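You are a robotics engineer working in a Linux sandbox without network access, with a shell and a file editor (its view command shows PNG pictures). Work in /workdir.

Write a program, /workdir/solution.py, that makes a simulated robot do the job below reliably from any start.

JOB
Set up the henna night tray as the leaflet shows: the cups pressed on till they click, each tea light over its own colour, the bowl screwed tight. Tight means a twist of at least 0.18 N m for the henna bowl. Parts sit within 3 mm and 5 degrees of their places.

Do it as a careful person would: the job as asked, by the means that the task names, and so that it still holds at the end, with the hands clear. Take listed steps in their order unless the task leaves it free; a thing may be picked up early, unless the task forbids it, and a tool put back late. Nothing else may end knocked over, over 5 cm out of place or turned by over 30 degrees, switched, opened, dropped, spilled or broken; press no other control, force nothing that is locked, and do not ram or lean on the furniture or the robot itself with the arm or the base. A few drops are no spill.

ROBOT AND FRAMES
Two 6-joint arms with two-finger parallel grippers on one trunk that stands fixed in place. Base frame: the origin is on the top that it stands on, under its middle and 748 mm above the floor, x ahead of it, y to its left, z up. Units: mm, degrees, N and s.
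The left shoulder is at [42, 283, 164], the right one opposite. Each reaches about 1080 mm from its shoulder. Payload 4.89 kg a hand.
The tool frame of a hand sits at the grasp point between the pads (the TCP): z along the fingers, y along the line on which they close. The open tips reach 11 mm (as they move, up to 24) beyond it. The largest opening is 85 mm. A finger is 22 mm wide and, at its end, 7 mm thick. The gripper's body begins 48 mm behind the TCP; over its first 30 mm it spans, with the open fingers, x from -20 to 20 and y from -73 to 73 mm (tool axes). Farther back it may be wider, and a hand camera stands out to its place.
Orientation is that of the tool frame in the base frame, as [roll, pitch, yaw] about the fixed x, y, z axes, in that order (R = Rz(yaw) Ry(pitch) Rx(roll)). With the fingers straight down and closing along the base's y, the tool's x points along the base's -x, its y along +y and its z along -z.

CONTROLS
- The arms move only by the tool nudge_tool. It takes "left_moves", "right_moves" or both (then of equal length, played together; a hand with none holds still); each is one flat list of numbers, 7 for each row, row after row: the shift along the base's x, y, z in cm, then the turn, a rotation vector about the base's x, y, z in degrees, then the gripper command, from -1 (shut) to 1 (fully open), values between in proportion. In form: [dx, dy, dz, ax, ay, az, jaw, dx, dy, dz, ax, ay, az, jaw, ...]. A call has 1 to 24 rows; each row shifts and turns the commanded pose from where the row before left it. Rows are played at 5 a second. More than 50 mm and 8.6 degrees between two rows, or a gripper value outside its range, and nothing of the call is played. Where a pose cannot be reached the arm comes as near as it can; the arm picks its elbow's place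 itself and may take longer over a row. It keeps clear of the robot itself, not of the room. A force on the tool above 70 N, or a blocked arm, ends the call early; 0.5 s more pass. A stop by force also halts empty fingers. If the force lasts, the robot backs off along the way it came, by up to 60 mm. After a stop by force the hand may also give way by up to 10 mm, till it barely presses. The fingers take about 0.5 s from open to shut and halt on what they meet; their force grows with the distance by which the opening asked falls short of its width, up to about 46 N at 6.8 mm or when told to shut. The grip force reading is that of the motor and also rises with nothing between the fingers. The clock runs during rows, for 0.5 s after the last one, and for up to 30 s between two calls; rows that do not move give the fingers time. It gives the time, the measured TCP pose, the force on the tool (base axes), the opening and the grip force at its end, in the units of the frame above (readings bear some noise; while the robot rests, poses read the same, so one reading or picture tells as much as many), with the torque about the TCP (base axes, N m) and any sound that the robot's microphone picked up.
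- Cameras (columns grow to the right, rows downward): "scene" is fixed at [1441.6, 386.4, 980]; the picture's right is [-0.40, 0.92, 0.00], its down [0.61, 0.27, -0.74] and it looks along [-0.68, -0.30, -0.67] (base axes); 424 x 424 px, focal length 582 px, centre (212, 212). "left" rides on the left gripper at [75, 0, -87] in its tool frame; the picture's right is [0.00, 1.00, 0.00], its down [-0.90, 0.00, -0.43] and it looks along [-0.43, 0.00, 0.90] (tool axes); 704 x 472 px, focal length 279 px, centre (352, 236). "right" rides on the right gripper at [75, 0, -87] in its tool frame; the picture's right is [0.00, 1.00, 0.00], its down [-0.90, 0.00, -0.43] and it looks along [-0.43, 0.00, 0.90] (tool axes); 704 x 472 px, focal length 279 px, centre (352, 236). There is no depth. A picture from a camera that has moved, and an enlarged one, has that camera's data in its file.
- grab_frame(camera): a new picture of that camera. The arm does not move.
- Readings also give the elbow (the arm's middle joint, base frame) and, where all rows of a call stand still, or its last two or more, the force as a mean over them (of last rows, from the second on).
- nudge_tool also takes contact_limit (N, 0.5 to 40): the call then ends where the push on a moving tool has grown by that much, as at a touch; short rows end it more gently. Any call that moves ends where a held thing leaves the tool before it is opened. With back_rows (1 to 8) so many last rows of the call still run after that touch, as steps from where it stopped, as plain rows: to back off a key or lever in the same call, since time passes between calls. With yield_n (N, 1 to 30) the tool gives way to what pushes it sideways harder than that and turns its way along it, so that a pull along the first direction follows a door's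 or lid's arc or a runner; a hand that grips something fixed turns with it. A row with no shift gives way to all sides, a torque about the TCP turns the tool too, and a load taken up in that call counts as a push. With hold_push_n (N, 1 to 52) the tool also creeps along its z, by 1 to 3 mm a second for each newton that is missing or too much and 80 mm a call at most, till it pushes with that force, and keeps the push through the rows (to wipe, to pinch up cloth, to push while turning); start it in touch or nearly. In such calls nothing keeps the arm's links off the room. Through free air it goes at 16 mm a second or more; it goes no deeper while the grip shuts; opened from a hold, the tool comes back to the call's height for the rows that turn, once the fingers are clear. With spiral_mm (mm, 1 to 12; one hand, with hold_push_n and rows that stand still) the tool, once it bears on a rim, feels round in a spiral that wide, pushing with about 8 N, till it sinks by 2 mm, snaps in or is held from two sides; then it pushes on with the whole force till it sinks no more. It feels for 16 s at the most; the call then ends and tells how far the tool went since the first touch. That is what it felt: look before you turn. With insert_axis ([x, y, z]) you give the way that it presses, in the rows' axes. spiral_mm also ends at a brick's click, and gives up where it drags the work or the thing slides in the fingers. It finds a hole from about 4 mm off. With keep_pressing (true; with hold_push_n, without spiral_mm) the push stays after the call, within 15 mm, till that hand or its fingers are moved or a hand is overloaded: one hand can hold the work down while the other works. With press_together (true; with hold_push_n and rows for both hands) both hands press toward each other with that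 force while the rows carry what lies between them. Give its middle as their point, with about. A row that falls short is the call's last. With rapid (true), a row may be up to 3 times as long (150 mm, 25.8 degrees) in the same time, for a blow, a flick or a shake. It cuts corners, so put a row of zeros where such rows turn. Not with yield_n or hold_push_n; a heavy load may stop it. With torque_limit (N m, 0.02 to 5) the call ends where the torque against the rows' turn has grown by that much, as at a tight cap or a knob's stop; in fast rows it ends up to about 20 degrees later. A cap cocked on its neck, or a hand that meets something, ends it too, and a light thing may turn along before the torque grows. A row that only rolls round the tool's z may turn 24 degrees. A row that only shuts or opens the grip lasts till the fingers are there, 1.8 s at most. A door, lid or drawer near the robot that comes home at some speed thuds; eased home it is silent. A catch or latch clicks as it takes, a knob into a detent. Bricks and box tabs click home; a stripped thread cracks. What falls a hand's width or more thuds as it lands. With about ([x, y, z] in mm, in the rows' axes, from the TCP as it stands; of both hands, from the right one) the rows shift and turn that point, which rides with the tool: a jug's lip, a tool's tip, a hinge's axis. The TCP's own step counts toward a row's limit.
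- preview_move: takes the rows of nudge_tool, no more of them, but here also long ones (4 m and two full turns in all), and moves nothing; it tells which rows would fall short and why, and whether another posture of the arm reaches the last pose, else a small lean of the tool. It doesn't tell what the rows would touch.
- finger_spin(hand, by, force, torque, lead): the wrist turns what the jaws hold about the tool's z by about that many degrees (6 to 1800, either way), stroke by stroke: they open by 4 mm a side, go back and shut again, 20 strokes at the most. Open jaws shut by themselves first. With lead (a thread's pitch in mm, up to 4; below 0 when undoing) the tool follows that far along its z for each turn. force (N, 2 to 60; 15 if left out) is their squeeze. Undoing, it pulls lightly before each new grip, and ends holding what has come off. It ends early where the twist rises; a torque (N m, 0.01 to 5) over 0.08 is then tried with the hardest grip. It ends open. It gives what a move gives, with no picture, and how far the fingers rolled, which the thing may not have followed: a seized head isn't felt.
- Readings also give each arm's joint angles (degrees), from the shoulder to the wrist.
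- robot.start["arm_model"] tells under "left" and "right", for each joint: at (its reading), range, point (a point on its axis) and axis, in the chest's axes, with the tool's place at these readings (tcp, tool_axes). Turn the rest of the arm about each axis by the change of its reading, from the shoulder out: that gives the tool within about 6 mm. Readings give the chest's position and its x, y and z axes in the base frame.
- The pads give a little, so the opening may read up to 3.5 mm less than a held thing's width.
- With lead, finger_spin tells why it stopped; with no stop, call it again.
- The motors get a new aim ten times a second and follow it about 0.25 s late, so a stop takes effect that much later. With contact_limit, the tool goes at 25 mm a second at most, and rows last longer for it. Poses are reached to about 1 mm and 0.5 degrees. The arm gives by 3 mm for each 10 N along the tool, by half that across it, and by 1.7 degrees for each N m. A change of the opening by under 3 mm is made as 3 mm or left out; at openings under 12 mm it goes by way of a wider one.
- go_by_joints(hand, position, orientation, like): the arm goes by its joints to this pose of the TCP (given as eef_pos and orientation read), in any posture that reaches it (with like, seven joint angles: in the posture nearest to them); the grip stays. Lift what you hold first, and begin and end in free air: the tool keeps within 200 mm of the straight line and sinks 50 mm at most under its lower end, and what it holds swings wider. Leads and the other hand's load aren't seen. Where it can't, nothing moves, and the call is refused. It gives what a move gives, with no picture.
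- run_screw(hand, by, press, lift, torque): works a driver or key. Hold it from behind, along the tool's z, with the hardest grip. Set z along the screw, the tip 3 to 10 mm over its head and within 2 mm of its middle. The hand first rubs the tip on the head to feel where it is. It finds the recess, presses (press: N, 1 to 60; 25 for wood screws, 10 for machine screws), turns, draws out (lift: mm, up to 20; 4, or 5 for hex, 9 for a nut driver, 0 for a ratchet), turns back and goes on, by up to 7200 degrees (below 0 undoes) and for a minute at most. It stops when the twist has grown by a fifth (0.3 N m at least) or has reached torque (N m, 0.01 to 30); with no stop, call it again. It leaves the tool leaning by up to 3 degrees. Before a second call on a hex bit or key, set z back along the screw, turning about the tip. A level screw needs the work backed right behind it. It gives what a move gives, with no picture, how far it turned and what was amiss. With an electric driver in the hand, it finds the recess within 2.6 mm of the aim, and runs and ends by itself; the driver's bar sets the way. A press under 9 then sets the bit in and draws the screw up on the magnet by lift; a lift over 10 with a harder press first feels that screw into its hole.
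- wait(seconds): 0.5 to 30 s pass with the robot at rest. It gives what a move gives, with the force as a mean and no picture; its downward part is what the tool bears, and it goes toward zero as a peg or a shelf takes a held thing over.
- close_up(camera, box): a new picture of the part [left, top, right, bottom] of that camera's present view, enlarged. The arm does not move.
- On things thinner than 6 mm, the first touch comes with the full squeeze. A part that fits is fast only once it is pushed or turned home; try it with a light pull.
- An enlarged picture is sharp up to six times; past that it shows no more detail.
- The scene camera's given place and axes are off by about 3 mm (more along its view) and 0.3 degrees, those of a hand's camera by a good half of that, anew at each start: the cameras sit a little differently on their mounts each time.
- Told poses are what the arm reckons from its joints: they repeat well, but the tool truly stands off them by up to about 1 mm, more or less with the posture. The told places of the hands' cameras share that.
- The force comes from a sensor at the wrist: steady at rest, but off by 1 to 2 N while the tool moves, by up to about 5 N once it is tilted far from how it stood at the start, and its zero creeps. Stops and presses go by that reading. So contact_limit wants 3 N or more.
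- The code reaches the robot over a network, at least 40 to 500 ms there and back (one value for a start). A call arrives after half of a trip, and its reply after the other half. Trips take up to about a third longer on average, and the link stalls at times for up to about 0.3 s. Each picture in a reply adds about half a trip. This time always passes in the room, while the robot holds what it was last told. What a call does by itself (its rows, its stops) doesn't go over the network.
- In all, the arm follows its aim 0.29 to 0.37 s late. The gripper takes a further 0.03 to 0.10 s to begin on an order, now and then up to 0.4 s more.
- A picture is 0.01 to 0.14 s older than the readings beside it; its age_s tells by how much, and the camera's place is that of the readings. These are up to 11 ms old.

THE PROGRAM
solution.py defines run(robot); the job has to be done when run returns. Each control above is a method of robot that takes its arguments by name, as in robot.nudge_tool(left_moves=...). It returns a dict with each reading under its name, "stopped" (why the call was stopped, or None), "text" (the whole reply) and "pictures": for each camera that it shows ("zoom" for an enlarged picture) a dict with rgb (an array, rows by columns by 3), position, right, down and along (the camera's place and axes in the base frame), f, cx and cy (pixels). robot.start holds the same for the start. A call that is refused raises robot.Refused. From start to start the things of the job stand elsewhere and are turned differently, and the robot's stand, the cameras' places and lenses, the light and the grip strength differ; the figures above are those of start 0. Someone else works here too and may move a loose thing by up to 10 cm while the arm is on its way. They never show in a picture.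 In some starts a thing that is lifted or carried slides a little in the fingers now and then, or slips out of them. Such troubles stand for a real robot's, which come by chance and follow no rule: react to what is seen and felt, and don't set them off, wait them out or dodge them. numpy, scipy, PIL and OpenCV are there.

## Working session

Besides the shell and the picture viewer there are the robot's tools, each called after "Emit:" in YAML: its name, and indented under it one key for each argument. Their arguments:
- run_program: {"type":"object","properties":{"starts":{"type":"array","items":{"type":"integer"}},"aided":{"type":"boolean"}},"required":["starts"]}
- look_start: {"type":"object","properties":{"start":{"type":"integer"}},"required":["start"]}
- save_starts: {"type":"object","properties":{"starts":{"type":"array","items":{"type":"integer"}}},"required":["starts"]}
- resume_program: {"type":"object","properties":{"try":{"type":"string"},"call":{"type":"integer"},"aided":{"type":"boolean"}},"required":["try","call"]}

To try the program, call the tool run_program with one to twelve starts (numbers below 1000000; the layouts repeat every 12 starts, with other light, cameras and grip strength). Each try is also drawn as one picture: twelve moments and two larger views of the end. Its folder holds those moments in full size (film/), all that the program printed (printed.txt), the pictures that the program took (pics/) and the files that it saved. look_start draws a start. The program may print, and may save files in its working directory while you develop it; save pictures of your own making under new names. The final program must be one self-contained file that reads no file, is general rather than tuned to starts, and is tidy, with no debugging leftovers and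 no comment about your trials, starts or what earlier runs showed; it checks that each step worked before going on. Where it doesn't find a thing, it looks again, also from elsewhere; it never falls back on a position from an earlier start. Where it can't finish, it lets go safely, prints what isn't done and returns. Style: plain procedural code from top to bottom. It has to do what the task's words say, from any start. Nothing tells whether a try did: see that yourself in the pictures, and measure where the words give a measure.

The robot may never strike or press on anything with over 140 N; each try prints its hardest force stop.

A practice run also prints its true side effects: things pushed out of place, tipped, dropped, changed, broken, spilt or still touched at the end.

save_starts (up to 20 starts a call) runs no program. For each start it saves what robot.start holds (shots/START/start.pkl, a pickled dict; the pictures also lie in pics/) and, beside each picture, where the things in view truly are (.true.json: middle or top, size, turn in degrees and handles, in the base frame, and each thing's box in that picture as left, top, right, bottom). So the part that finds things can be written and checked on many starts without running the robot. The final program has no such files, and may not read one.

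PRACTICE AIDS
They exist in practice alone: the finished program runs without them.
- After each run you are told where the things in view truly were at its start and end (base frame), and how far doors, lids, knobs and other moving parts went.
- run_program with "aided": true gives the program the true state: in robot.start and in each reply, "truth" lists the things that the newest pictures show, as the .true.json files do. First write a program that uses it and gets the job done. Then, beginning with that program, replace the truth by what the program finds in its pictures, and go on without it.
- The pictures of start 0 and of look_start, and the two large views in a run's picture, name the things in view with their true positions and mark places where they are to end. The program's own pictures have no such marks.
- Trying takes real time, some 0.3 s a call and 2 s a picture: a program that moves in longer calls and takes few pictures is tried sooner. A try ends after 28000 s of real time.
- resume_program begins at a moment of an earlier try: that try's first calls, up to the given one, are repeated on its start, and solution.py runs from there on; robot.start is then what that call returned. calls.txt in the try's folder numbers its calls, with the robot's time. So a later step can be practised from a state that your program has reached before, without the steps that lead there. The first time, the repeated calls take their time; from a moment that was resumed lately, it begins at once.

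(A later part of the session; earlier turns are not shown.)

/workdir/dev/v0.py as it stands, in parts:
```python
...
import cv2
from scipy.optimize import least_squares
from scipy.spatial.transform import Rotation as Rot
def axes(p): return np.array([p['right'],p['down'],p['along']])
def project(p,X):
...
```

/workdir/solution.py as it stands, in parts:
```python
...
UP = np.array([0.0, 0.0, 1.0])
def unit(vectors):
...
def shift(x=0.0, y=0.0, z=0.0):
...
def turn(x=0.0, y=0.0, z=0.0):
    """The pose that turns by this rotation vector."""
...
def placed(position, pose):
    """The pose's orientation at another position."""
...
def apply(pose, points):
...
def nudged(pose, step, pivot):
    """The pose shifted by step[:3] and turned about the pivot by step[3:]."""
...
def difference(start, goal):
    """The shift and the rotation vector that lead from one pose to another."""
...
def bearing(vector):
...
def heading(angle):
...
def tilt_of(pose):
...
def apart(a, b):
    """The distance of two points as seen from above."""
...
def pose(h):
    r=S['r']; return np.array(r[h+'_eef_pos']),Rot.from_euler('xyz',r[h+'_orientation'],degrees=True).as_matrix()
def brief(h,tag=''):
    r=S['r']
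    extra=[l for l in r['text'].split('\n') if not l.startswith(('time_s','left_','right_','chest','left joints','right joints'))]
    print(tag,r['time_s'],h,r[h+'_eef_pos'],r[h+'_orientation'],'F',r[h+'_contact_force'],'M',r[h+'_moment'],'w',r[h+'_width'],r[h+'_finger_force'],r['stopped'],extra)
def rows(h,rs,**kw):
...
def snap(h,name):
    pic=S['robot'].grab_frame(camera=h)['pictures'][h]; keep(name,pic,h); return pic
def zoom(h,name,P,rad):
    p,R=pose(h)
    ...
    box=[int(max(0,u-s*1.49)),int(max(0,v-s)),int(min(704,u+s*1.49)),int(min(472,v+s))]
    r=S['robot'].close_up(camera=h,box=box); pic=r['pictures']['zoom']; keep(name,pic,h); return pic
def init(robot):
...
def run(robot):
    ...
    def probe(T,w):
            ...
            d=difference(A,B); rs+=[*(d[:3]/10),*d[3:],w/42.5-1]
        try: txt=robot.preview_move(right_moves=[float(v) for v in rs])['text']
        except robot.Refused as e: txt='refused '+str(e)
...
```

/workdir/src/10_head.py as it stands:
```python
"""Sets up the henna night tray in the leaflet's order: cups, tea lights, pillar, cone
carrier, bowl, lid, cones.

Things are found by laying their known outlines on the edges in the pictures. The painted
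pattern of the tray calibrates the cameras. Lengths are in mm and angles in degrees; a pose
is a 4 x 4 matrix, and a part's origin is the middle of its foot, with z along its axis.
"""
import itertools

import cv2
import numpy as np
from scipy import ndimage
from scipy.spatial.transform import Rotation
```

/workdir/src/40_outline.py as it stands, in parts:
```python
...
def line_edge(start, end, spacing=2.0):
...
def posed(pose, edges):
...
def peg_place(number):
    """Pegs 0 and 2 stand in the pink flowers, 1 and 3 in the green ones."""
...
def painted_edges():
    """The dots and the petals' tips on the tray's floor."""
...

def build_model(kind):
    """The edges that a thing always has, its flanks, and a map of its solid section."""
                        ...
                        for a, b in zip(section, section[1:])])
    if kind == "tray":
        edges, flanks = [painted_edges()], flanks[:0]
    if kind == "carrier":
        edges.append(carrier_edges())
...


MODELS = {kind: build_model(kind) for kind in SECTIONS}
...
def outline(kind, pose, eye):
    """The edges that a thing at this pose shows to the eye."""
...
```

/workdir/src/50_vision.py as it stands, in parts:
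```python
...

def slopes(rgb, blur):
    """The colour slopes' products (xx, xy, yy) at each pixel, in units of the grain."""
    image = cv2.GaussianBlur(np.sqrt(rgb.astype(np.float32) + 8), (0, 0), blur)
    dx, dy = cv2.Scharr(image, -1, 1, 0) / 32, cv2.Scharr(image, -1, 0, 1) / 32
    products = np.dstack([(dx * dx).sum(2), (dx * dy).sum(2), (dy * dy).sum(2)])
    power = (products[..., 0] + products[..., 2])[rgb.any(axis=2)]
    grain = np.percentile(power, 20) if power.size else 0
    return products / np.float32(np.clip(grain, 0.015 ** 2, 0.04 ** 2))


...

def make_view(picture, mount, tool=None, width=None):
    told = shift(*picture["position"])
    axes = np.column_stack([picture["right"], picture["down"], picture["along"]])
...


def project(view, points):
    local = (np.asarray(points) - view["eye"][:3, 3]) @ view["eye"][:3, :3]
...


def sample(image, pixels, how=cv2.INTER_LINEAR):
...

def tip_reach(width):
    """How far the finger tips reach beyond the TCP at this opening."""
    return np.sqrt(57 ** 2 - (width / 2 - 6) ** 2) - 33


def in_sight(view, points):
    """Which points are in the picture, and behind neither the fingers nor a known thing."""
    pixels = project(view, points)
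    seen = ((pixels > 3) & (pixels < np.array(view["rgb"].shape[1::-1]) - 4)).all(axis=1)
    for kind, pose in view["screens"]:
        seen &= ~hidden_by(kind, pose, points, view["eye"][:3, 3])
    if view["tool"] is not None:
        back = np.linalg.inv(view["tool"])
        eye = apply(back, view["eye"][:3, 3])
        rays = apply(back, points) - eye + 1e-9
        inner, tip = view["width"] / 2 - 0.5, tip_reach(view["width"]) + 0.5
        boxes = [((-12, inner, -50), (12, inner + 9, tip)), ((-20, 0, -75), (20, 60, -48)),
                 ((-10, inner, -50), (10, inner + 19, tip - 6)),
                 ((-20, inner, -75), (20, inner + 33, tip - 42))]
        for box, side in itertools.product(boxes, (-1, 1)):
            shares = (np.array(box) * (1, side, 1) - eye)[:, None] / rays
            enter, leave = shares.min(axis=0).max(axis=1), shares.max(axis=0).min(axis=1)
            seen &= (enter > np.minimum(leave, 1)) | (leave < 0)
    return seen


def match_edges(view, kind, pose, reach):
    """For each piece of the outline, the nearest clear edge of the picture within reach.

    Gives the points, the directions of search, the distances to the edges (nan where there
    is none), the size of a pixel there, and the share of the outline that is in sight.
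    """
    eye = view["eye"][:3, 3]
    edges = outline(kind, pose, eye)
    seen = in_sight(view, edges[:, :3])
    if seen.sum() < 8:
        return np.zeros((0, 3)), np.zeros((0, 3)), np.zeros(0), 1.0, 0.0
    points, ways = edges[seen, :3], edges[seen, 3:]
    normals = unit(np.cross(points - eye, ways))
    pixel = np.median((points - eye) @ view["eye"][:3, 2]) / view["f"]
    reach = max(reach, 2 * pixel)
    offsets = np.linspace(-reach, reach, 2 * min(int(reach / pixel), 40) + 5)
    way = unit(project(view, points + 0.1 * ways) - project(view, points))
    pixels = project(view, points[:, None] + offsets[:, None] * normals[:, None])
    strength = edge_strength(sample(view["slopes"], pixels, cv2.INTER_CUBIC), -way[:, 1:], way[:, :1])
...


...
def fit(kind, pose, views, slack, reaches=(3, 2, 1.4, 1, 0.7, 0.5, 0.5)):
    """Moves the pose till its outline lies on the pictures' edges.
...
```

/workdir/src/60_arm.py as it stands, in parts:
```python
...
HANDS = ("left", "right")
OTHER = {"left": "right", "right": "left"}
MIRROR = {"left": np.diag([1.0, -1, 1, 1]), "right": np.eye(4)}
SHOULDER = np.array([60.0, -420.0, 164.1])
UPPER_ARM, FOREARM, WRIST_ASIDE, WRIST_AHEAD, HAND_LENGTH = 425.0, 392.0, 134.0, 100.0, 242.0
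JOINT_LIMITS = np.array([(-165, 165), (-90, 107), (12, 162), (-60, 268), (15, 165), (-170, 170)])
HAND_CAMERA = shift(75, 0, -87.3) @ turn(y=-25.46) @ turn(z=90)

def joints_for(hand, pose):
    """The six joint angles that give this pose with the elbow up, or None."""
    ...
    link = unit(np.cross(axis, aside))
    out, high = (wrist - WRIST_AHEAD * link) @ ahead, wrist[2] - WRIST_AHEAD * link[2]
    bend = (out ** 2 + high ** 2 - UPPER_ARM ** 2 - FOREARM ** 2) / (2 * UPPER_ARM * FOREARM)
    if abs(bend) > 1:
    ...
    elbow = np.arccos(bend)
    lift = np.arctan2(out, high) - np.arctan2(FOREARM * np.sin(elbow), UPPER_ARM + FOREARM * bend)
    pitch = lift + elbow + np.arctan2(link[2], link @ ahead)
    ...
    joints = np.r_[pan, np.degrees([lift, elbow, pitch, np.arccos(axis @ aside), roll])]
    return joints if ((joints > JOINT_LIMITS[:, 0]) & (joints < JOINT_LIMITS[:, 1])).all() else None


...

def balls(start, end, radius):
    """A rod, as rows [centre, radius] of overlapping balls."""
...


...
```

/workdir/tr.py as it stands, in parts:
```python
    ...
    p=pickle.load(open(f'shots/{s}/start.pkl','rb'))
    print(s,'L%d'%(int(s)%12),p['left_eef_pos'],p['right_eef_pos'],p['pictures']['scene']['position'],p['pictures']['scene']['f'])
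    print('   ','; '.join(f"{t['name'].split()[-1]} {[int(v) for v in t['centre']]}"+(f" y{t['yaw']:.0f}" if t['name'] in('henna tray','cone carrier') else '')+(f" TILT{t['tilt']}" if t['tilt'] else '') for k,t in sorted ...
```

View /tmp/m.png

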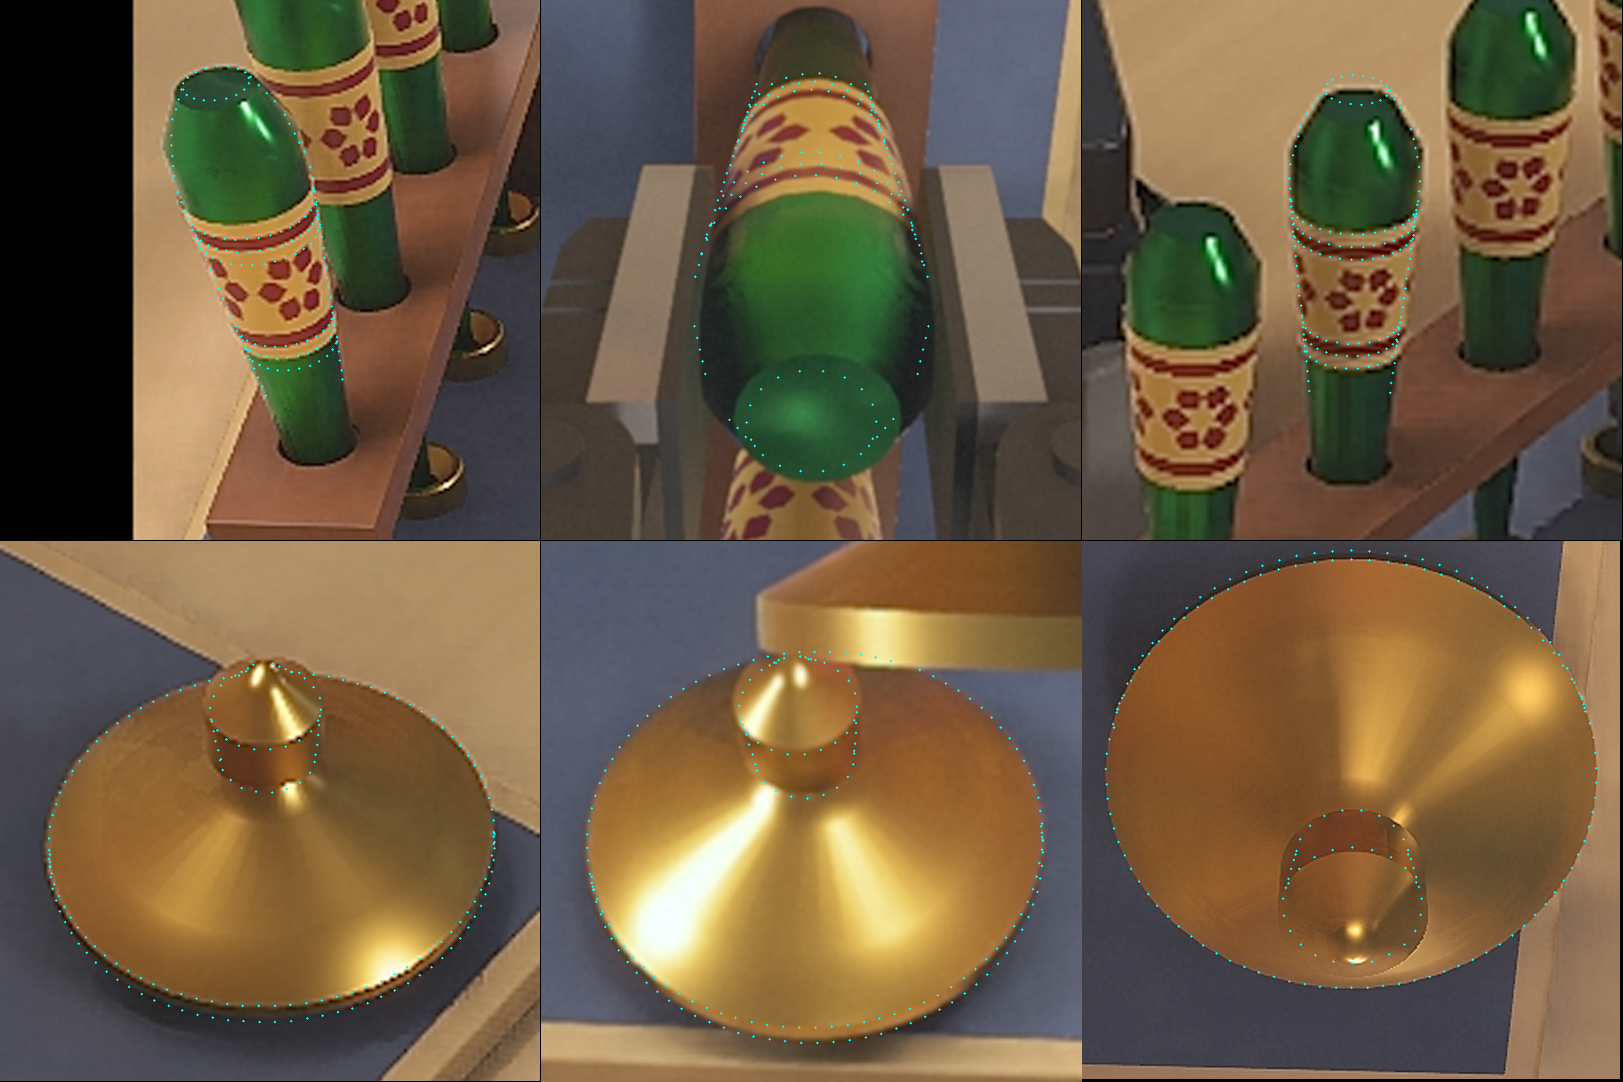

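```bash
cd /workdir; cat > src/20_shapes.py <<'E'
JOB = {}                # the robot, its last readings and all that has been found

# ---------------------------------------------------------------- the things

FLOOR = 5.4             # the tray's painted floor, over the table
MAT = 8.0               # the mats' tops, over the table
TRAY_RADIUS, PEG_RING, SOCKET_RING = 136.0, 98.0, 52.0
ROD_TOP = 88.6          # over the tray's floor
CUP_FLOOR = 14.5
LEAFLET_WIDTH, LEAFLET_HEIGHT, LEAFLET_SLOPE = 420.0, 297.0, 60.0
COUNTS = {"cup": 4, "light": 4, "pillar": 1, "carrier": 1, "bowl": 1, "lid": 1, "cone": 4}

# Half sections (radius, height), from the axis at the foot round to the axis at the top.
CONE_HEAD = [(8.4, 72), (8.6, 74), (8.8, 76.2), (10.7, 93.6), (10.9, 95.8), (11.1, 98),
             (11.8, 106), (10.5, 112), (6.2, 119.5)]
SECTIONS = {
    "cup": [(3.9, 7), (3.9, 0), (16, 0), (16, 2), (10, 5), (12, 8), (23.5, 13), (23.5, 22),
            (24.5, 24), (21, 24), (19.8, 22.5), (19.8, CUP_FLOOR)],
    "light": [(18, 0), (19, 1), (19, 15.5)],
    "pillar": [(7.3, 8), (7.3, 0), (17, 0), (17, 3), (11, 7), (9.5, 14), (9.5, 18), (13, 21),
               (13, 41), (9.5, 44), (9.5, 48), (11, 55), (17, 59), (17, 62), (7.3, 62), (7.3, 54)],
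    "carrier": [(14, 0), (14, 17.3), (13.5, 18)],
    "bowl": [(16, 0), (16, 2), (9, 6), (9, 11), (22, 15), (27, 22), (27, 38), (28.5, 40),
             (25.4, 40), (24, 38), (24, 29.3)],
    "lid": [(23.5, 0), (23.5, 5.5), (28.5, 5.5), (28.5, 7.5), (20, 14), (6, 22), (7.5, 23.5),
            (7.5, 32), (1, 38)],
    "cone": [(1.7, 0)] + CONE_HEAD,
    "cone head": [(7.3, 60)] + CONE_HEAD,
    "tray": [(6, 0), (6, ROD_TOP)],
    "leaflet": [(0, 0), (0, 1)],
}
# The corners of each section that show as circles.
CREASES = {"cup": (1, 2, 6, 8, 9), "light": (1, 2), "pillar": (1, 2, 13, 14), "carrier": (2,),
           "bowl": (0, 5, 7, 8), "lid": (0, 3, 6, 7), "cone": (0, 1, 3, 4, 6, 9),
           "cone head": (1, 3, 4, 6, 9), "tray": (), "leaflet": ()}

E
python3 - <<'E'
import re
s=open('src/40_outline.py').read()
s=s.replace('''def build_model(kind):''','''def leaflet_edges(inset=0.0, spacing=6):
    x, low, high = LEAFLET_WIDTH / 2 - inset, inset, LEAFLET_HEIGHT - inset
    corners = [(-x, low, 0), (x, low, 0), (x, high, 0), (-x, high, 0)]
    sides = [line_edge(corners[k - 1], corners[k], spacing) for k in range(4)]
    return posed(turn(x=LEAFLET_SLOPE), np.vstack(sides))


def build_model(kind):''')
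s=s.replace('''    if kind == "tray":
        edges, flanks = [painted_edges()], flanks[:0]
''','''    if kind in ("tray", "leaflet"):
        edges, flanks = [painted_edges() if kind == "tray" else leaflet_edges()], flanks[:0]
''')
open('src/40_outline.py','w').write(s)
s=open('src/50_vision.py').read()
a=s.index('def make_view'); b=s.index('def project')
s=s[:a]+s[b:]
a=s.index('def tip_reach'); b=s.index('def match_edges')
s=s[:a]+'''def in_sight(view, points):
    """Which points are in the picture and not behind the robot."""
    return sample(view["clear"], project(view, points)[None], cv2.INTER_NEAREST)[0] > 0


def screened(view, bodies):
    """The view, less what these convex sets of points cover in it."""
    clear = view["clear"].copy()
    for points in bodies:
        if ((points - view["eye"][:3, 3]) @ view["eye"][:3, 2]).min() > 10:
            cv2.fillConvexPoly(clear, cv2.convexHull(project(view, points).astype(np.int32)), 0)
    return {**view, "clear": clear}


def overhead(view, middle, half, step):
    """A level grid of points round the middle, their colours, and which are in sight."""
    span = np.arange(-half, half + step / 2, step)
    points = middle + np.dstack([*np.meshgrid(span, span), np.zeros((len(span),) * 2)])
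    pixels = project(view, points)
    seen = sample(view["clear"], pixels, cv2.INTER_NEAREST) > 0
    return points, sample(view["rgb"], pixels), seen


def has_colour(rgb, colour):
    red, green, blue = np.moveaxis(rgb + 4.0, -1, 0)
    if colour == "pink":
        return (red > 1.25 * green) & (blue > 0.95 * green) & (blue > 0.25 * red)
    if colour == "green":
        return (green > 1.05 * red) & (green > 1.15 * blue)
    if colour == "red":
        return (red > 2 * green) & (red > 2 * blue)
    if colour == "yellow":
        return (green > 1.9 * blue) & (green > 0.5 * red) & (red > green)
    if colour == "blue":
        return (blue > 0.95 * red) & (blue > 0.95 * green) & (blue > 30)
    return (blue > 0.62 * red) & (blue < 1.05 * red) & (green > blue) & (red > 70)


'''+s[b:]
open('src/50_vision.py','w').write(s)
s=open('src/60_arm.py').read()
s=s[:s.index('def balls')]
s+='''def tip_reach(width):
    """How far the finger tips reach beyond the TCP at this opening."""
    return np.sqrt(57 ** 2 - (width / 2 - 6) ** 2) - 33


def pointing_down(position, yaw):
    """The tool pose with the fingers down and the camera toward this bearing."""
    return shift(*position) @ turn(z=yaw) @ turn(x=180)

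'''
open('src/60_arm.py','w').write(s)
E
cat > src/62_room.py <<'E'

# ---------------------------------------------------------------- keeping clear
# The robot is taken as balls, rows [centre, radius]. The things are taken as blocks
# (pose, half length, half width, rounding, half height): boxes with round upright edges.

def balls(start, end, radius):
    """A rod made of overlapping balls."""
    count = int(np.linalg.norm(np.subtract(end, start)) / radius * 1.3) + 2
    return np.c_[np.linspace(start, end, count), np.full(count, radius)]


def posed_balls(pose, rods):
    return np.c_[apply(pose, rods[:, :3]), rods[:, 3]]


def gap(some, others):
    return (cdist(some[:, :3], others[:, :3]) - some[:, 3:] - others[:, 3]).min()


def block(low, high, rounding, half_length=0.0, half_width=0.0, pose=np.eye(4)):
    return pose @ shift(z=(low + high) / 2), half_length, half_width, rounding, (high - low) / 2


COLUMN = balls(SHOULDER * (1, 1, 0), SHOULDER, 64)
LINKS = [np.vstack([balls((0, 0, 0), (0, 150, 0), 64), balls((0, 138, 0), (0, 138, 400), 50),
                    balls((0, 138, 30), (0, 138, 75), 60)]),
         np.vstack([balls((0, 20, 0), (0, 150, 0), 60), balls((0, 7, 0), (0, 7, 392), 42)]),
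         np.vstack([balls((0, -15, 0), (0, 134, 0), 42), balls((-15, 134, 0), (100, 134, 0), 42)])]
MAST = np.vstack([balls((0, 0, 0), (0, 0, 30), 56), balls((15, 0, 65), (-85, 0, 65), 38),
                  balls((-20, 0, 90), (-180, 0, 800), 24)])
BLOCKS = {
    "cup": [block(0, 24, 24.5)],
    "light": [block(0, 16, 19)],
    "pillar": [block(0, 62, 17)],
    "carrier": [block(0, 5, 14.5, SOCKET_RING, 0), block(0, 5, 14.5, 0, SOCKET_RING), block(0, 18, 14)],
    "bowl": [block(0, 11, 16), block(11, 40, 28.5)],
    "lid": [block(0, 12, 28.5), block(12, 20, 20), block(20, 38, 8)],
    "cone": [block(0, 120, 12)],
    "tray": [block(-FLOOR, 0, TRAY_RADIUS), block(0, ROD_TOP, 6)]
            + [block(0, 11, 0, 4, 26, turn(z=22.5 * k) @ shift(132)) for k in range(16)]
            + [block(0, 8, 4, pose=peg_place(k)) for k in range(4)]
            + [block(0, 8, 10, pose=turn(z=90 * k) @ shift(SOCKET_RING)) for k in range(4)],
}


@functools.lru_cache(maxsize=None)
def gripper_balls(width):
    """The hand with its camera, and the fingers, in the tool's frame."""
    half, tip = width / 2, tip_reach(width)
    finger = np.vstack([balls((-7, half + 3.5, tip - 4), (7, half + 3.5, tip - 4), 4),
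                        balls((-5, half + 6, tip - 12), (5, half + 6, tip - 12), 6.5),
                        balls((0, half + 9, tip - 22), (0, half + 9, tip - 32), 11),
                        balls((0, half + 13, tip - 46), (0, half + 15, tip - 58), 17)])
    palm = np.vstack([balls((0, 0, -88), (0, 0, -HAND_LENGTH), 40),
                      balls((0, -32 - 0.4 * half, -63), (0, 32 + 0.4 * half, -63), 24),
                      balls((80, 0, -98), (50, 0, -115), 30)])
    return palm, np.vstack([finger, finger * (1, -1, 1, 1)])


def arm_balls(hand, joints, width):
    """The column, upper arm, forearm, wrist, hand and fingers of an arm."""
    frames = link_frames(hand, joints)
    links = [COLUMN, *LINKS, *gripper_balls(round(width))]
    return [posed_balls(*link) for link in zip([MIRROR[hand], *frames, frames[3]], links)]


def surroundings(hand, without=None, other_joints=None):
    """All that this arm has to keep clear of, the other arm included."""
    blocks = [block(-100, JOB["table"], 3000), *JOB["fixtures"].values()]
    things = [("tray", JOB["tray"])] + [(part["kind"], part["pose"]) for part in JOB["parts"]
                                        if part is not without and part["state"] != "held"]
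    blocks += [(pose @ piece[0], *piece[1:]) for kind, pose in things for piece in BLOCKS[kind]]
    other = OTHER[hand]
    joints = joints_now(other) if other_joints is None else other_joints
    return {"frames": np.linalg.inv([piece[0] for piece in blocks])[:, :3],
            "sizes": np.array([piece[1:] for piece in blocks]).T[..., None],
            "other": np.vstack(arm_balls(other, joints, JOB["jaw"][other]))}


def block_gap(room, rods):
    x, y, z = np.abs(room["frames"] @ np.c_[rods[:, :3], np.ones(len(rods))].T).swapaxes(0, 1)
    half_length, half_width, rounding, half_height = room["sizes"]
    aside = np.hypot(np.maximum(x - half_length, 0), np.maximum(y - half_width, 0)) - rounding
    return (np.hypot(np.maximum(aside, 0), np.maximum(z - half_height, 0)) - rods[:, 3]).min()


def clearance(room, hand, pose, width, load=None):
    """The room to spare with the tool at this pose; below 0 where it may not go."""
    joints = joints_for(hand, pose)
    if joints is None:
        return -100.0
    column, upper, fore, wrist, palm, fingers = arm_balls(hand, joints, width)
    if load is not None:
        fingers = np.vstack([fingers, posed_balls(pose, load)])
    trunk, arm = np.vstack([column, upper]), np.vstack([upper, fore, wrist, palm])
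    whole = np.vstack([arm, fingers])
    return min(gap(wrist, trunk) - 34, gap(palm, trunk) - 30, gap(fingers, trunk) - 20,
               gap(palm, fore) - 10, gap(whole, room["other"]) - 30, gap(whole, MAST) - 8,
               block_gap(room, arm) - 6, block_gap(room, fingers) - 1)

E
cat > src/64_move.py <<'E'

# ---------------------------------------------------------------- moving

class Setback(Exception):
    """A step went otherwise than planned."""


def command(control, **arguments):
    reply = getattr(JOB["robot"], control)(**arguments)
    if "left_eef_pos" in reply:
        JOB["reading"] = reply
    return reply


def reading(hand, name):
    return np.array(JOB["reading"][f"{hand}_{name}"], float)


def tool_pose(hand):
    pose = shift(*reading(hand, "eef_pos"))
    pose[:3, :3] = Rotation.from_euler("xyz", reading(hand, "orientation"), degrees=True).as_matrix()
    return pose


def joints_now(hand):
    return np.delete(reading(hand, "joint angles"), 2)


def held_by(hand):
    return next((p for p in JOB["parts"] if p["state"] == "held" and p["hand"] == hand), None)


def rows_for(hand, poses):
    jaw = JOB["jaw"][hand] / 42.5 - 1
    steps = [difference(a, b) / (10, 10, 10, 1, 1, 1) for a, b in zip([JOB["aim"][hand], *poses], poses)]
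    return {f"{hand}_moves": [float(number) for step in steps for number in (*step, jaw)]}


def play(hand, poses, **options):
    """Leads the tool through the poses, a row each, and keeps track of the commanded pose."""
    for first in range(0, len(poses), 24):
        batch = poses[first:first + 24]
        reply = command("nudge_tool", **rows_for(hand, batch), **options)
        miss = difference(batch[-1], tool_pose(hand))
        if reply["stopped"] or np.abs(miss).max() > 2.5:
            JOB["aim"][hand] = tool_pose(hand)
        else:
            JOB["aim"][hand] = nudged(batch[-1], 0.3 * miss, batch[-1][:3, 3])
        if reply["stopped"] or np.abs(miss).max() > 8:
            break
    return reply


def glide(hand, goal, step=20.0, **options):
    """Moves the tool in a straight line, by step mm a row at most."""
    start = JOB["aim"][hand]
    way = difference(start, goal)
    count = int(max(np.linalg.norm(way[:3]) / step, np.linalg.norm(way[3:]) / 6)) + 1
    return play(hand, [nudged(start, way * (k + 1) / count, start[:3, 3]) for k in range(count)], **options)


def set_jaw(hand, width):
    JOB["jaw"][hand] = float(np.clip(width, 0, 85))
    return play(hand, [JOB["aim"][hand]])


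def leg(hand, start, goal, straight):
    """Closely spaced poses to the goal, led by the joints or with the TCP on a straight line."""
    first, last = joints_for(hand, start, 4), joints_for(hand, goal)
    if first is None or last is None:
        return None
    shares = np.linspace(0, 1, 9)
    for _ in range(2):
        poses = [link_frames(hand, first + share * (last - first))[3] for share in shares]
        if straight:
            poses = [placed(start[:3, 3] + share * (goal - start)[:3, 3], pose)
                     for share, pose in zip(shares, poses)]
        if len(shares) == 9:
            steps = np.array([difference(a, b) for a, b in zip(poses, poses[1:])]).reshape(-1, 2, 3)
            shares = np.linspace(0, 1, int(8 * (np.linalg.norm(steps, axis=2) / (15, 3.8)).max()) + 2)
    return poses[1:]


def load_balls(kind, grip):
    """A held part in the tool's frame, with some room round it."""
    model = MODELS[kind]
    points = np.vstack([model["edges"][::4, :3], model["flanks"][::4, :3]])
    return np.c_[apply(grip, points), np.full(len(points), 8)]


def find_path(room, hand, start, goal, width, load=None):
    """The legs of a clear way from start to goal, the lowest that is found, or None."""
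    def routes():
        low = max(start[2, 3], goal[2, 3])
        for height in np.arange(low, max(low + 1, 480), 20):
            ends = [shift(z=height - pose[2, 3]) @ pose for pose in (start, goal)]
            yield from ((ends, straight) for straight in (True, False))
        random = np.random.default_rng(0)
        for _ in range(150):
            ends = [shift(*random.normal(0, 15, 2), random.uniform(0, 200)) @ pose
                    @ shift(z=-random.uniform(0, 60)) if pose[2, 3] < 400 else pose for pose in (start, goal)]
            middle = (joints_for(hand, start, 4) + joints_for(hand, goal)) / 2 + random.normal(0, 10, 6)
            yield [ends[0], link_frames(hand, middle)[3], ends[1]], False

    def spare(pose):
        return clearance(room, hand, pose, width, load)

    def is_clear(pose):
        nearness = [room_there - 1 + max(0, np.linalg.norm((pose - end)[:3, 3]) - 60) / 25
                    for end, room_there in at_ends]
        return spare(pose) >= min(6, *nearness)

    at_ends = [(start, max(spare(start), -15)), (goal, spare(goal))]
    if at_ends[1][1] < -3 or joints_for(hand, start, 4) is None:
        return None
    for corners, straight in routes():
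        legs, stops = [], [start, *corners, goal]
        for a, b in zip(stops, stops[1:]):
            if np.abs(difference(a, b)).max() > 0.01:
                legs.append(leg(hand, a, b, straight or a is start or b is goal))
                if legs[-1] is None or not all(map(is_clear, legs[-1])):
                    break
        else:
            return legs
    return None


def travel(hand, goal):
    """Takes the tool, with what it holds, to the goal by a clear way."""
    part = held_by(hand)
    load = load_balls(part["kind"], part["grip"]) if part else None
    width = max(float(reading(hand, "width")), JOB["jaw"][hand])
    legs = find_path(surroundings(hand), hand, JOB["aim"][hand], goal, width, load)
    if legs is None:
        raise Setback(f"no clear way for the {hand} hand")
    poses = [JOB["aim"][hand]]
    for points in legs:
        for pose, following in zip(points, points[1:]):
            step = np.linalg.norm(difference(poses[-1], following).reshape(2, 3), axis=1)
            if step[0] > (32 if part else 48) or step[1] > 8.3:
                poses.append(pose)
        poses += [points[-1]] * 2
    reply = play(hand, poses[1:] or [goal])
    if reply["stopped"] or np.abs(difference(goal, tool_pose(hand))).max() > 4:
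        raise Setback(f"the {hand} hand did not arrive ({reply['stopped']})")


def rest_joints(hand):
    """The arm stretched upward, its shoulder turned from the mats as far as the leaflet allows."""
    room, now = surroundings(hand), joints_now(hand)[0]
    best = (-np.inf, now)
    for step in (-5, 5):
        for pan in np.arange(now, 100 if step > 0 else -145, step):
            upper = arm_balls(hand, (pan, -10, 30, 20, 90, 0), 0)[1]
            if block_gap(room, upper) < 8 and pan != now:
                break
            shoulder = apply(link_frames(hand, (pan, 0, 0, 0, 0, 0))[0], (0, 150, 0))
            away = min([380] + [apart(shoulder, mat[0][:3, 3]) for mat in JOB["mats"]])
            best = max(best, (away + 2 * min(block_gap(room, upper), 20) - 0.2 * abs(pan - 20), pan))
    return np.array([best[1], -10, 30, 20, 90, 0])


def park(hand):
    rest = link_frames(hand, rest_joints(hand))[3]
    if np.linalg.norm((rest - JOB["aim"][hand])[:3, 3]) > 30:
        travel(hand, rest)


def raise_hand(hand):
    """Lifts the hand over all on the table by the forearm alone."""
    pan, lift, bend, _, _, roll = joints_now(hand)
    bend = np.clip(60 - lift, 25, bend)
    glide(hand, link_frames(hand, (pan, lift, bend, lift + bend, 90, roll))[3], 40)

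E
cat > src/66_look.py <<'E'

# ---------------------------------------------------------------- taking pictures

def finger_boxes(width):
    """The corners of the boxes that the hand's own camera sees of the gripper."""
    inner, tip = width / 2 - 0.5, tip_reach(width) + 0.5
    boxes = [((-12, inner, -50), (12, inner + 9, tip)), ((-10, inner, -50), (10, inner + 19, tip - 6)),
             ((-20, inner, -70), (20, inner + 33, tip - 42)), ((-40, 0, -70), (20, 60, -48))]
    return [np.array(list(itertools.product(*zip(*box)))) * (1, side, 1) for box in boxes for side in (-1, 1)]


def robot_bodies(camera, joints=None):
    """The robot as convex sets of points, for what it hides from this camera."""
    ball = unit(np.array([way for way in itertools.product((-1, 0, 1), repeat=3) if any(way)]))
    rods, bodies = [MAST[4:]], []
    for hand in HANDS:
        own, width = hand == camera, float(reading(hand, "width"))
        angles = joints if own and joints is not None else joints_now(hand)
        rods += arm_balls(hand, angles, width)[1:4 if own else 6]
        if own:
            bodies += [apply(link_frames(hand, angles)[3], box) for box in finger_boxes(width)]
    return bodies + [row[:3] + row[3] * ball for row in np.vstack(rods)]


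def blank_view(camera, eye=None):
    """What the camera's whole picture would cover, now or from another place."""
    lens = JOB["robot"].start["pictures"][camera]
    if eye is None:
        eye = told_place(lens) if camera == "scene" else tool_pose(camera) @ HAND_CAMERA
    return {"eye": eye @ JOB["mount"][camera], "f": lens["f"], "middle": np.array([lens["cx"], lens["cy"]]),
            "clear": np.ones(lens["rgb"].shape[:2], np.uint8)}


def told_place(picture):
    pose = shift(*picture["position"])
    axes = np.column_stack([picture["right"], picture["down"], picture["along"]])
    pose[:3, :3] = Rotation.from_matrix(axes).as_matrix()
    return pose


def look(camera, middle=None, radius=0.0):
    """A new view from the camera, enlarged to a ball of this radius round the middle."""
    whole = blank_view(camera)
    size, share = np.array(whole["clear"].shape[::-1]), 1.0
    if middle is not None:
        depth = max((middle - whole["eye"][:3, 3]) @ whole["eye"][:3, 2], 1)
        share = max(2 * radius * whole["f"] / depth / size[1], 1 / 6)
    if share > 0.9:
        picture = command("grab_frame", camera=camera)["pictures"][camera]
    else:
        corner = np.clip(project(whole, middle) - share * size / 2, 0, (1 - share) * size)
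        box = [round(number) for number in (*corner, *(corner + share * size))]
        picture = command("close_up", camera=camera, box=box)["pictures"]["zoom"]
    rgb, told = np.ascontiguousarray(picture["rgb"]), told_place(picture)
    view = {"camera": camera, "rgb": rgb, "slopes": slopes(rgb), "told": told,
            "eye": told @ JOB["mount"][camera], "f": picture["f"],
            "middle": np.array([picture["cx"], picture["cy"]]) - 0.5,
            "clear": np.pad(np.ones(np.subtract(rgb.shape[:2], 6), np.uint8), 3)}
    return screened(view, robot_bodies(camera))

E
cat > src/70_survey.py <<'E'

# ---------------------------------------------------------------- the tray, the leaflet, the mats

LEVEL = (20, 20, 10, 1e-3, 1e-3, 10)     # the slack of a thing that is known to stand level


def spot_tray(view, middle, half):
    """The tray's rough pose from its colours, and how well they agree (0 to 1)."""
    points, rgb, _ = overhead(view, middle, half, 3)
    span = np.arange(-129, 130, 3)
    x, y = np.meshgrid(span, span)

    def share(colour, where):
        return cv2.filter2D(masks[colour], -1, np.float32(where / where.sum()), borderType=cv2.BORDER_CONSTANT)

    masks = {colour: np.float32(has_colour(rgb, colour)) for colour in ("pink", "green", "yellow")}
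    best = (None, -1.0)
    for yaw in range(0, 180, 3):
        reach = [np.hypot(x - peg[0], y - peg[1]) for peg in PEG_RING * np.array([heading(yaw + 45 + 90 * k) for k in range(4)])]
        ring = (np.abs(np.hypot(x, y) - 102) < 24) & (np.min(reach, axis=0) > 36)
        score = (share("pink", np.minimum(reach[0], reach[2]) < 33)
                 + share("green", np.minimum(reach[1], reach[3]) < 33) + share("yellow", ring)) / 3
        if score.max() > best[1]:
            best = shift(*points.reshape(-1, 3)[score.argmax()]) @ turn(z=yaw), score.max()
    return best


def fit_tray(view, rough):
    """The tray's pose and support in a view, from a pose that may be some mm off."""
    eye, best = view["eye"][:3, 3], (rough, 0.0)
    nearer = unit(eye - rough[:3, 3])
    for rise, yaw, x, y in itertools.product((0, 8, -8), (0, 2.5, -2.5), (0, 4, -4), (0, 4, -4)):
        start = shift(*(rise * nearer + (x, y, 0))) @ rough @ turn(z=yaw)
        best = max(best, fit("tray", start, [view], LEVEL, (5, 4, 3, 3, 2, 1.5, 1, 0.7)), key=lambda r: r[1])
        if best[1] > 0.7:
            break
    return best


def spot_leaflet(views):
    """The leaflet's rough pose: where, facing the tray, paper best fills its outline."""
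    inside, outside = (leaflet_edges(inset, 40)[:, :3] for inset in (10, -10))
    papers = [cv2.blur(np.where(view["clear"], np.float32(has_colour(view["rgb"], "paper")) - 0.5, 0), (3, 3))
              for view in views]
    places = np.array(list(itertools.product(range(-250, 251, 10), range(120, 380, 8), [0])))
    foot, best = JOB["tray"] @ shift(z=-FLOOR), (None, -np.inf)
    for yaw in range(0, 360, 3):
        facing = foot @ turn(z=yaw)
        score = sum(sign * sample(paper, project(view, apply(facing, places[:, None] + border))).mean(axis=1)
                    for view, paper in zip(views, papers) for sign, border in ((1, inside), (-1, outside)))
        if score.max() > best[1]:
            best = facing @ shift(*places[score.argmax()]), score.max()
    return best[0]


def find_leaflet(views):
    pose, _ = fit("leaflet", spot_leaflet(views), views, (8, 8, 1e-3, 1e-3, 1e-3, 3), (10, 8, 6, 4, 3, 2))
    sheet = pose @ turn(x=LEAFLET_SLOPE) @ shift(y=LEAFLET_HEIGHT / 2)
    JOB["leaflet"] = pose
    JOB["fixtures"]["leaflet"] = block(-3, 1, 0, LEAFLET_WIDTH / 2 + 2, LEAFLET_HEIGHT / 2 + 2, sheet)


def find_mats(view):
    """The blue mats near the tray, as blocks."""
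    middle = apply(JOB["tray"], (0, 0, MAT - FLOOR))
    points, rgb, seen = overhead(view, middle, 560, 2)
    blue = ndimage.binary_opening(has_colour(cv2.blur(rgb, (3, 3)), "blue") & seen, iterations=3)
    labels, count = ndimage.label(ndimage.binary_closing(blue, iterations=3))
    mats = []
    for patch in sorted((labels == k + 1 for k in range(count)), key=np.sum, reverse=True):
        (x, y), sides, yaw = cv2.minAreaRect(np.float32(points[patch][:, :2]))
        if patch.sum() > 3000 and apart((x, y), middle) < 450 and len(mats) < 2:
            mats.append(block(0, MAT, 0, sides[0] / 2 + 5, sides[1] / 2 + 5, shift(x, y, JOB["table"]) @ turn(z=yaw)))
    JOB["mats"] = mats
    JOB["fixtures"].update(enumerate(mats))


def set_tray(pose):
    """Takes up a new pose of the tray; the parts that are set on it go along."""
    for part in JOB["parts"]:
        if part["state"] == "set":
            part["pose"] = pose @ np.linalg.inv(JOB["tray"]) @ part["pose"]
    JOB["tray"] = pose


def calibrate(camera, views, tray_slack):
    """Finds how the camera sits on its mount, together with the tray's pose."""
    tray, mount, total = JOB["tray"], JOB["mount"][camera], np.zeros(12)
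    loose = (3, 3, 5, 0.3, 0.3, 0.3) if camera == "scene" else (2, 2, 2.5, 0.15, 0.15, 0.15)
    hold = np.diag(1 / np.array([*tray_slack, *loose], float))
    found = [fit_tray(view, tray)[0] for view in views]
    marks = MODELS["tray"]["edges"][::12, :3]
    seen = [apply(np.linalg.inv(view["eye"]) @ pose, marks) for view, pose in zip(views, found)]

    def misses(total):
        points = apply(nudged(tray, total[:6], tray[:3, 3]), marks)
        sitting = mount @ shift(*total[6:9]) @ turn(*total[9:])
        gaps = [apply(view["told"] @ sitting, local) - points for view, local in zip(views, seen)]
        return np.r_[np.ravel(gaps), hold @ total]

    total = least_squares(misses, total).x
    JOB["mount"][camera] = mount @ shift(*total[6:9]) @ turn(*total[9:])
    set_tray(nudged(tray, total[:6], tray[:3, 3]))


def calibrate_hand(hand):
    """Looks at the tray with the hand turned and leaning in several ways."""
    park(OTHER[hand])
    views = []
    for swing, lean in ((-95, 0), (-30, 22), (30, -22), (95, 0)):
        middle = JOB["tray"][:3, 3]
        yaw = bearing(apply(MIRROR[hand], SHOULDER) - middle) + swing
        room = surroundings(hand)
        poses = (shift(*middle) @ turn(*share * lean * JOB["leaflet"][:3, 1]) @ pointing_down((0, 0, height), yaw) @ shift(-25)
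                 for share in (1, 0.6, 0) for height in (160, 200, 260))
        pose = next((pose for pose in poses if clearance(room, hand, pose, 85) > 12), None)
        if pose is None:
            continue
        travel(hand, pose)
        view = look(hand)
        tray, borne = fit_tray(view, spot_tray(view, middle, 300)[0])
        if borne > 0.5:
            if apart(tray[:3, 3], middle) > 15:
                views = []
            set_tray(tray)
            views.append(view)
    if len(views) < 2:
        raise Setback(f"the {hand} camera did not get a good sight of the tray")
    calibrate(hand, views, LEVEL)
    JOB["table"] = JOB["tray"][2, 3] - FLOOR


def calibrate_scene():
    known = JOB["tray"]
    view = look("scene", known[:3, 3], 150)
    JOB["tray"] = spot_tray(view, known[:3, 3], 200)[0]
    seen = fit_tray(view, JOB["tray"])[0]
    JOB["tray"] = known
    return view, seen

E
python3 - <<'E'
s=open('src/70_survey.py').read()
a=s.index('def calibrate(camera'); b=s.index('def calibrate_hand')
s=s[:a]+'''def calibrate(camera, sights):
    """Finds how the camera sits on its mount, from pairs of a view and the tray's pose in it.

    The hands' cameras also settle where the tray is; the scene camera has to agree with that.
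    """
    tray, marks = JOB["tray"], MODELS["tray"]["edges"][::12, :3]
    slack = (*[1e-2] * 6, 3, 3, 5, 0.3, 0.3, 0.3) if camera == "scene" else (*LEVEL, 2, 2, 2.5, 0.15, 0.15, 0.15)
    seen = [(view["told"], apply(np.linalg.inv(view["eye"]) @ pose, marks)) for view, pose in sights]

    def unpack(numbers):
        numbers = numbers * slack
        return nudged(tray, numbers[:6], tray[:3, 3]), shift(*numbers[6:9]) @ turn(*numbers[9:])

    def misses(numbers):
        pose, mount = unpack(numbers)
        return np.r_[np.ravel([apply(told @ mount, local) - apply(pose, marks) for told, local in seen]), numbers]

    result = least_squares(misses, np.zeros(12), diff_step=1e-4)
    if np.sqrt(np.mean(result.fun[:-12] ** 2)) > 1.2:
        raise Setback(f"the {camera} camera's sights of the tray disagree")
    pose, JOB["mount"][camera] = unpack(result.x)
    set_tray(pose)
    JOB["table"] = pose[2, 3] - FLOOR


'''+s[b:s.index('def calibrate_scene')]
s=s.replace('''    views = []
    for swing''','''    sights = []
    for swing''').replace('''            if apart(tray[:3, 3], middle) > 15:
                views = []
            set_tray(tray)
            views.append(view)
    if len(views) < 2:''','''            set_tray(tray)
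            sights.append((view, tray))
    if len(sights) < 2:''').replace('''    calibrate(hand, views, LEVEL)
    JOB["table"] = JOB["tray"][2, 3] - FLOOR
''','''    calibrate(hand, sights)
''')
s=s.replace('''    for yaw in range(0, 180, 3):
''','''    for yaw in bearing(JOB["tray"][:3, 0]) + np.arange(-90, 90, 3):
''')
s+='''def calibrate_scene():
    middle = JOB["tray"][:3, 3]
    view = look("scene", middle, 150)
    tray, borne = fit_tray(view, spot_tray(view, middle, 200)[0])
    if borne < 0.4:
        raise Setback("the scene camera did not get a good sight of the tray")
    calibrate("scene", [(view, tray)])


def get_bearings():
    """Finds the tray, the leaflet and the mats, and calibrates the three cameras."""
    JOB["jaw"] = dict.fromkeys(HANDS, 85.0)
    for hand in HANDS:
        raise_hand(hand)
    views = [look(camera) for camera in ("scene", *HANDS)]
    JOB["tray"], agreement = max((spot_tray(view, np.array([450, 0, 0]), 600) for view in views),
                                 key=lambda result: result[1])
    if agreement < 0.3:
        raise Setback("the tray is not in sight")
    JOB["table"] = JOB["tray"][2, 3] - FLOOR
    find_leaflet(views)
    hands = sorted(HANDS, key=lambda hand: -apart(apply(MIRROR[hand], SHOULDER), JOB["leaflet"][:3, 3]))
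    calibrate_hand(hands[0])
    park(hands[0])
    calibrate_scene()
    scene = look("scene")
    find_leaflet([scene, *views[1:]])
    find_mats(scene)
    calibrate_hand(hands[1])


def viewpoints(middle, radius, height):
    """Poses from which a hand's camera overlooks a round patch, with the share that it sees."""
    span = np.linspace(-radius, radius, 9)
    spots = middle + np.array([(x, y, 0) for x in span for y in span if np.hypot(x, y) <= radius])
    for hand in HANDS:
        room = surroundings(hand, other_joints=rest_joints(OTHER[hand]))
        for yaw, aside in itertools.product(range(0, 360, 30), ((0, 0), (0, 90), (0, -90), (-70, 0))):
            pose = pointing_down(middle + height * UP, yaw) @ shift(*aside)
            if clearance(room, hand, pose, 85) > 8:
                view = screened(blank_view(hand, pose @ HAND_CAMERA), robot_bodies(hand, joints_for(hand, pose)))
                yield hand, pose, in_sight(view, spots).mean()


def overlook(middle, radius, height=240):
    """Views of a round patch: two from a hand's camera at different places, and the scene's."""
    options, views, eyes = list(viewpoints(middle, 0.85 * radius, height)), [], []

    def merit(option):
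        hand, pose, share = option
        spread = min([140] + [apart((pose @ HAND_CAMERA)[:3, 3], eye) for eye in eyes])
        effort = np.abs(joints_for(hand, pose) - joints_now(hand)) @ (1, 1, 1, 0, 0, 0.3)
        return share + spread / 300 - effort / 1500

    while options and len(views) < 2:
        hand, pose, _ = options.pop(int(np.argmax([merit(option) for option in options])))
        park(OTHER[hand])
        JOB["jaw"][hand] = 85.0
        travel(hand, pose)
        views.append(look(hand, middle, radius))
        eyes.append(views[-1]["eye"][:3, 3])
    return views + [look("scene", middle, radius)]

'''
open('src/70_survey.py','w').write(s)
s=open('src/10_head.py').read()
s=s.replace('import itertools','import functools\nimport itertools').replace('from scipy.spatial.transform','from scipy.optimize import least_squares\nfrom scipy.spatial.distance import cdist\nfrom scipy.spatial.transform')
open('src/10_head.py','w').write(s)
s=open('src/50_vision.py').read()
s=s.replace('def slopes(rgb, blur):','def slopes(rgb):').replace('(0, 0), blur)','(0, 0), 1.0)').replace('''    power = (products[..., 0] + products[..., 2])[rgb.any(axis=2)]
    grain = np.percentile(power, 20) if power.size else 0
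''','''    grain = np.percentile(products[..., 0] + products[..., 2], 20)
''')
open('src/50_vision.py','w').write(s)
s=open('src/60_arm.py').read()
s=s.replace('def joints_for(hand, pose):','def joints_for(hand, pose, leeway=0):').replace('return joints if ((joints > JOINT_LIMITS[:, 0]) & (joints < JOINT_LIMITS[:, 1])).all() else None','''low, high = JOINT_LIMITS.T
    return joints if ((joints > low - leeway) & (joints < high + leeway)).all() else None''').replace('out, high = (wrist','out, up = (wrist').replace('out ** 2 + high ** 2','out ** 2 + up ** 2').replace('arctan2(out, high)','arctan2(out, up)')
open('src/60_arm.py','w').write(s)
E
cat > src/90_run.py <<'E'

def begin(robot):
    JOB.clear()
    JOB.update(robot=robot, reading=robot.start, parts=[], mats=[], fixtures={}, tray=np.eye(4),
               mount={camera: np.eye(4) for camera in ("scene", *HANDS)})
    JOB["aim"] = {hand: tool_pose(hand) for hand in HANDS}
E
cat > dev/hooks.py <<'E'

# ======== dev hooks
import pickle as _pk, time as _time, sys as _sys, traceback as _tb
_D={'n':0,'v':0,'t0':_time.time(),'log':None}
np.set_printoptions(suppress=True,linewidth=200,precision=2)
def pp(pose): return '%s t%.1f/%.0f y%.1f'%(pose[:3,3].round(1).tolist(),tilt_of(pose),bearing(pose[:3,2]),bearing(pose[:3,0]))
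def log(*a):
    if _D['log'] is None: _D['log']=open('log.txt','w',buffering=1)
    print('[%d v%d %.0fs r%.0f]'%(_D['n'],_D['v'],JOB.get('reading',{}).get('time_s',0),_time.time()-_D['t0']),*a,file=_D['log'])
def _short(x):
    if isinstance(x,np.ndarray): return pp(x) if x.shape==(4,4) else (str(x.round(2).tolist()) if x.size<9 else 'arr')
    if isinstance(x,dict): return ('v%d'%x.get('id',-1) if 'rgb' in x else '<%s %s %s %s>'%(x['kind'],x.get('colour') or '',x.get('state'),pp(x['pose'])) if 'kind' in x else 'reply' if 'text' in x else '{'+', '.join(f'{k}:{_short(v)}' for k,v in list(x.items())[:8])+'}')
    if isinstance(x,(list,tuple)): return '('+', '.join(map(_short,x[:8]))+')'
    if isinstance(x,(float,np.floating)): return '%.2f'%x
    if callable(x): return x.__name__
    return str(x)
def _state(): return {k:v for k,v in JOB.items() if k not in('robot',)}
_command=command
def command(control,**kw):
    _D['n']+=1
    r=_command(control,**kw)
    if 'left_eef_pos' in r:
        h=kw.get('hand') or ('left' if 'left_moves' in kw else 'right' if 'right_moves' in kw else _D.get('h','left')); _D['h']=h
        extra=[l[:230] for l in r['text'].split('\n') if not l.startswith(('time_s','left_','right_','chest','left joints','right joints'))]
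        extra=[l.replace('the force on the tool changed by as much as was asked','TOUCH').replace("; the commanded pose now lies on the row's line, as far along as the tool got",'') for l in extra]
        log('   .',control[:6],h[0],len(kw.get(h+'_moves',[]))//7,{k:v for k,v in kw.items() if 'moves' not in k and k!='hand'} or '',r[h+'_eef_pos'],r[h+'_orientation'],'F',r[h+'_contact_force'],'Mz',r[h+'_moment'][2],'w',r[h+'_width'],r[h+'_finger_force'],extra or '')
    return r
_look=look
def look(*a,**kw):
    v=_look(*a,**kw); _D['v']+=1; v['id']=_D['v']
    d={k:x for k,x in v.items() if k not in('slopes','rgb','clear')}
    d['png']=cv2.imencode('.png',v['rgb'])[1]; d['cpng']=cv2.imencode('.png',v['clear'])[1]; d['job']=_state(); d['call']=_D['n']
    _pk.dump(d,open('v%03d.pk'%_D['v'],'wb'))
    return v
def _wrap(name):
    f=globals().get(name)
    if f is None: return
    def g(*a,**kw):
        if name in _ENTER: log('>',name,_short(a))
        try: r=f(*a,**kw)
        except Exception as e:
            if not getattr(e,'_logged',0): log('!!',name,repr(e), '' if isinstance(e,Setback) else _tb.format_exc()); e._logged=1
            raise
        if r is not None or name not in _ENTER: log('=',name,_short(a),'->',_short(r))
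        return r
    g.__name__=name
    globals()[name]=g
_ENTER='calibrate_hand overlook pick set_aside mount_part press_cup screw_bowl seek let_go put_back'.split()
for _n in _ENTER+'spot_tray fit_tray calibrate travel_ choose_grasp measure measure_grip measure_tray seat_error detect is_seated'.split(): _wrap(_n)
E
cat > dev/exp_survey.py <<'E'
def run(robot):
    begin(robot)
    try:
        get_bearings()
        log('mounts',{k:difference(np.eye(4),v).round(2).tolist() for k,v in JOB['mount'].items()},pp(JOB['tray']),'leaflet',pp(JOB['leaflet']),_short(JOB['mats']))
        for mat in sorted(JOB['mats'],key=lambda m:min(apart(m[0][:3,3],apply(MIRROR[h],SHOULDER))+JOB['aim'][h][2,3] for h in HANDS)):
            overlook(mat[0][:3,3],210)
    except Exception as e:
        log(_tb.format_exc()); print(repr(e))
    _pk.dump(robot.start.get('truth'),open('truth.pk','wb'))
E
cat > mk <<'E'
#!/bin/bash
cd /workdir; cat src/*.py "$@" > solution.py; python3 -c "import ast;ast.parse(open('solution.py').read())" && python3 -c "import solution" && wc -l solution.py
E
chmod +x mk; ./mk dev/hooks.py dev/exp_survey.py
```

```text
1006 solution.py
```

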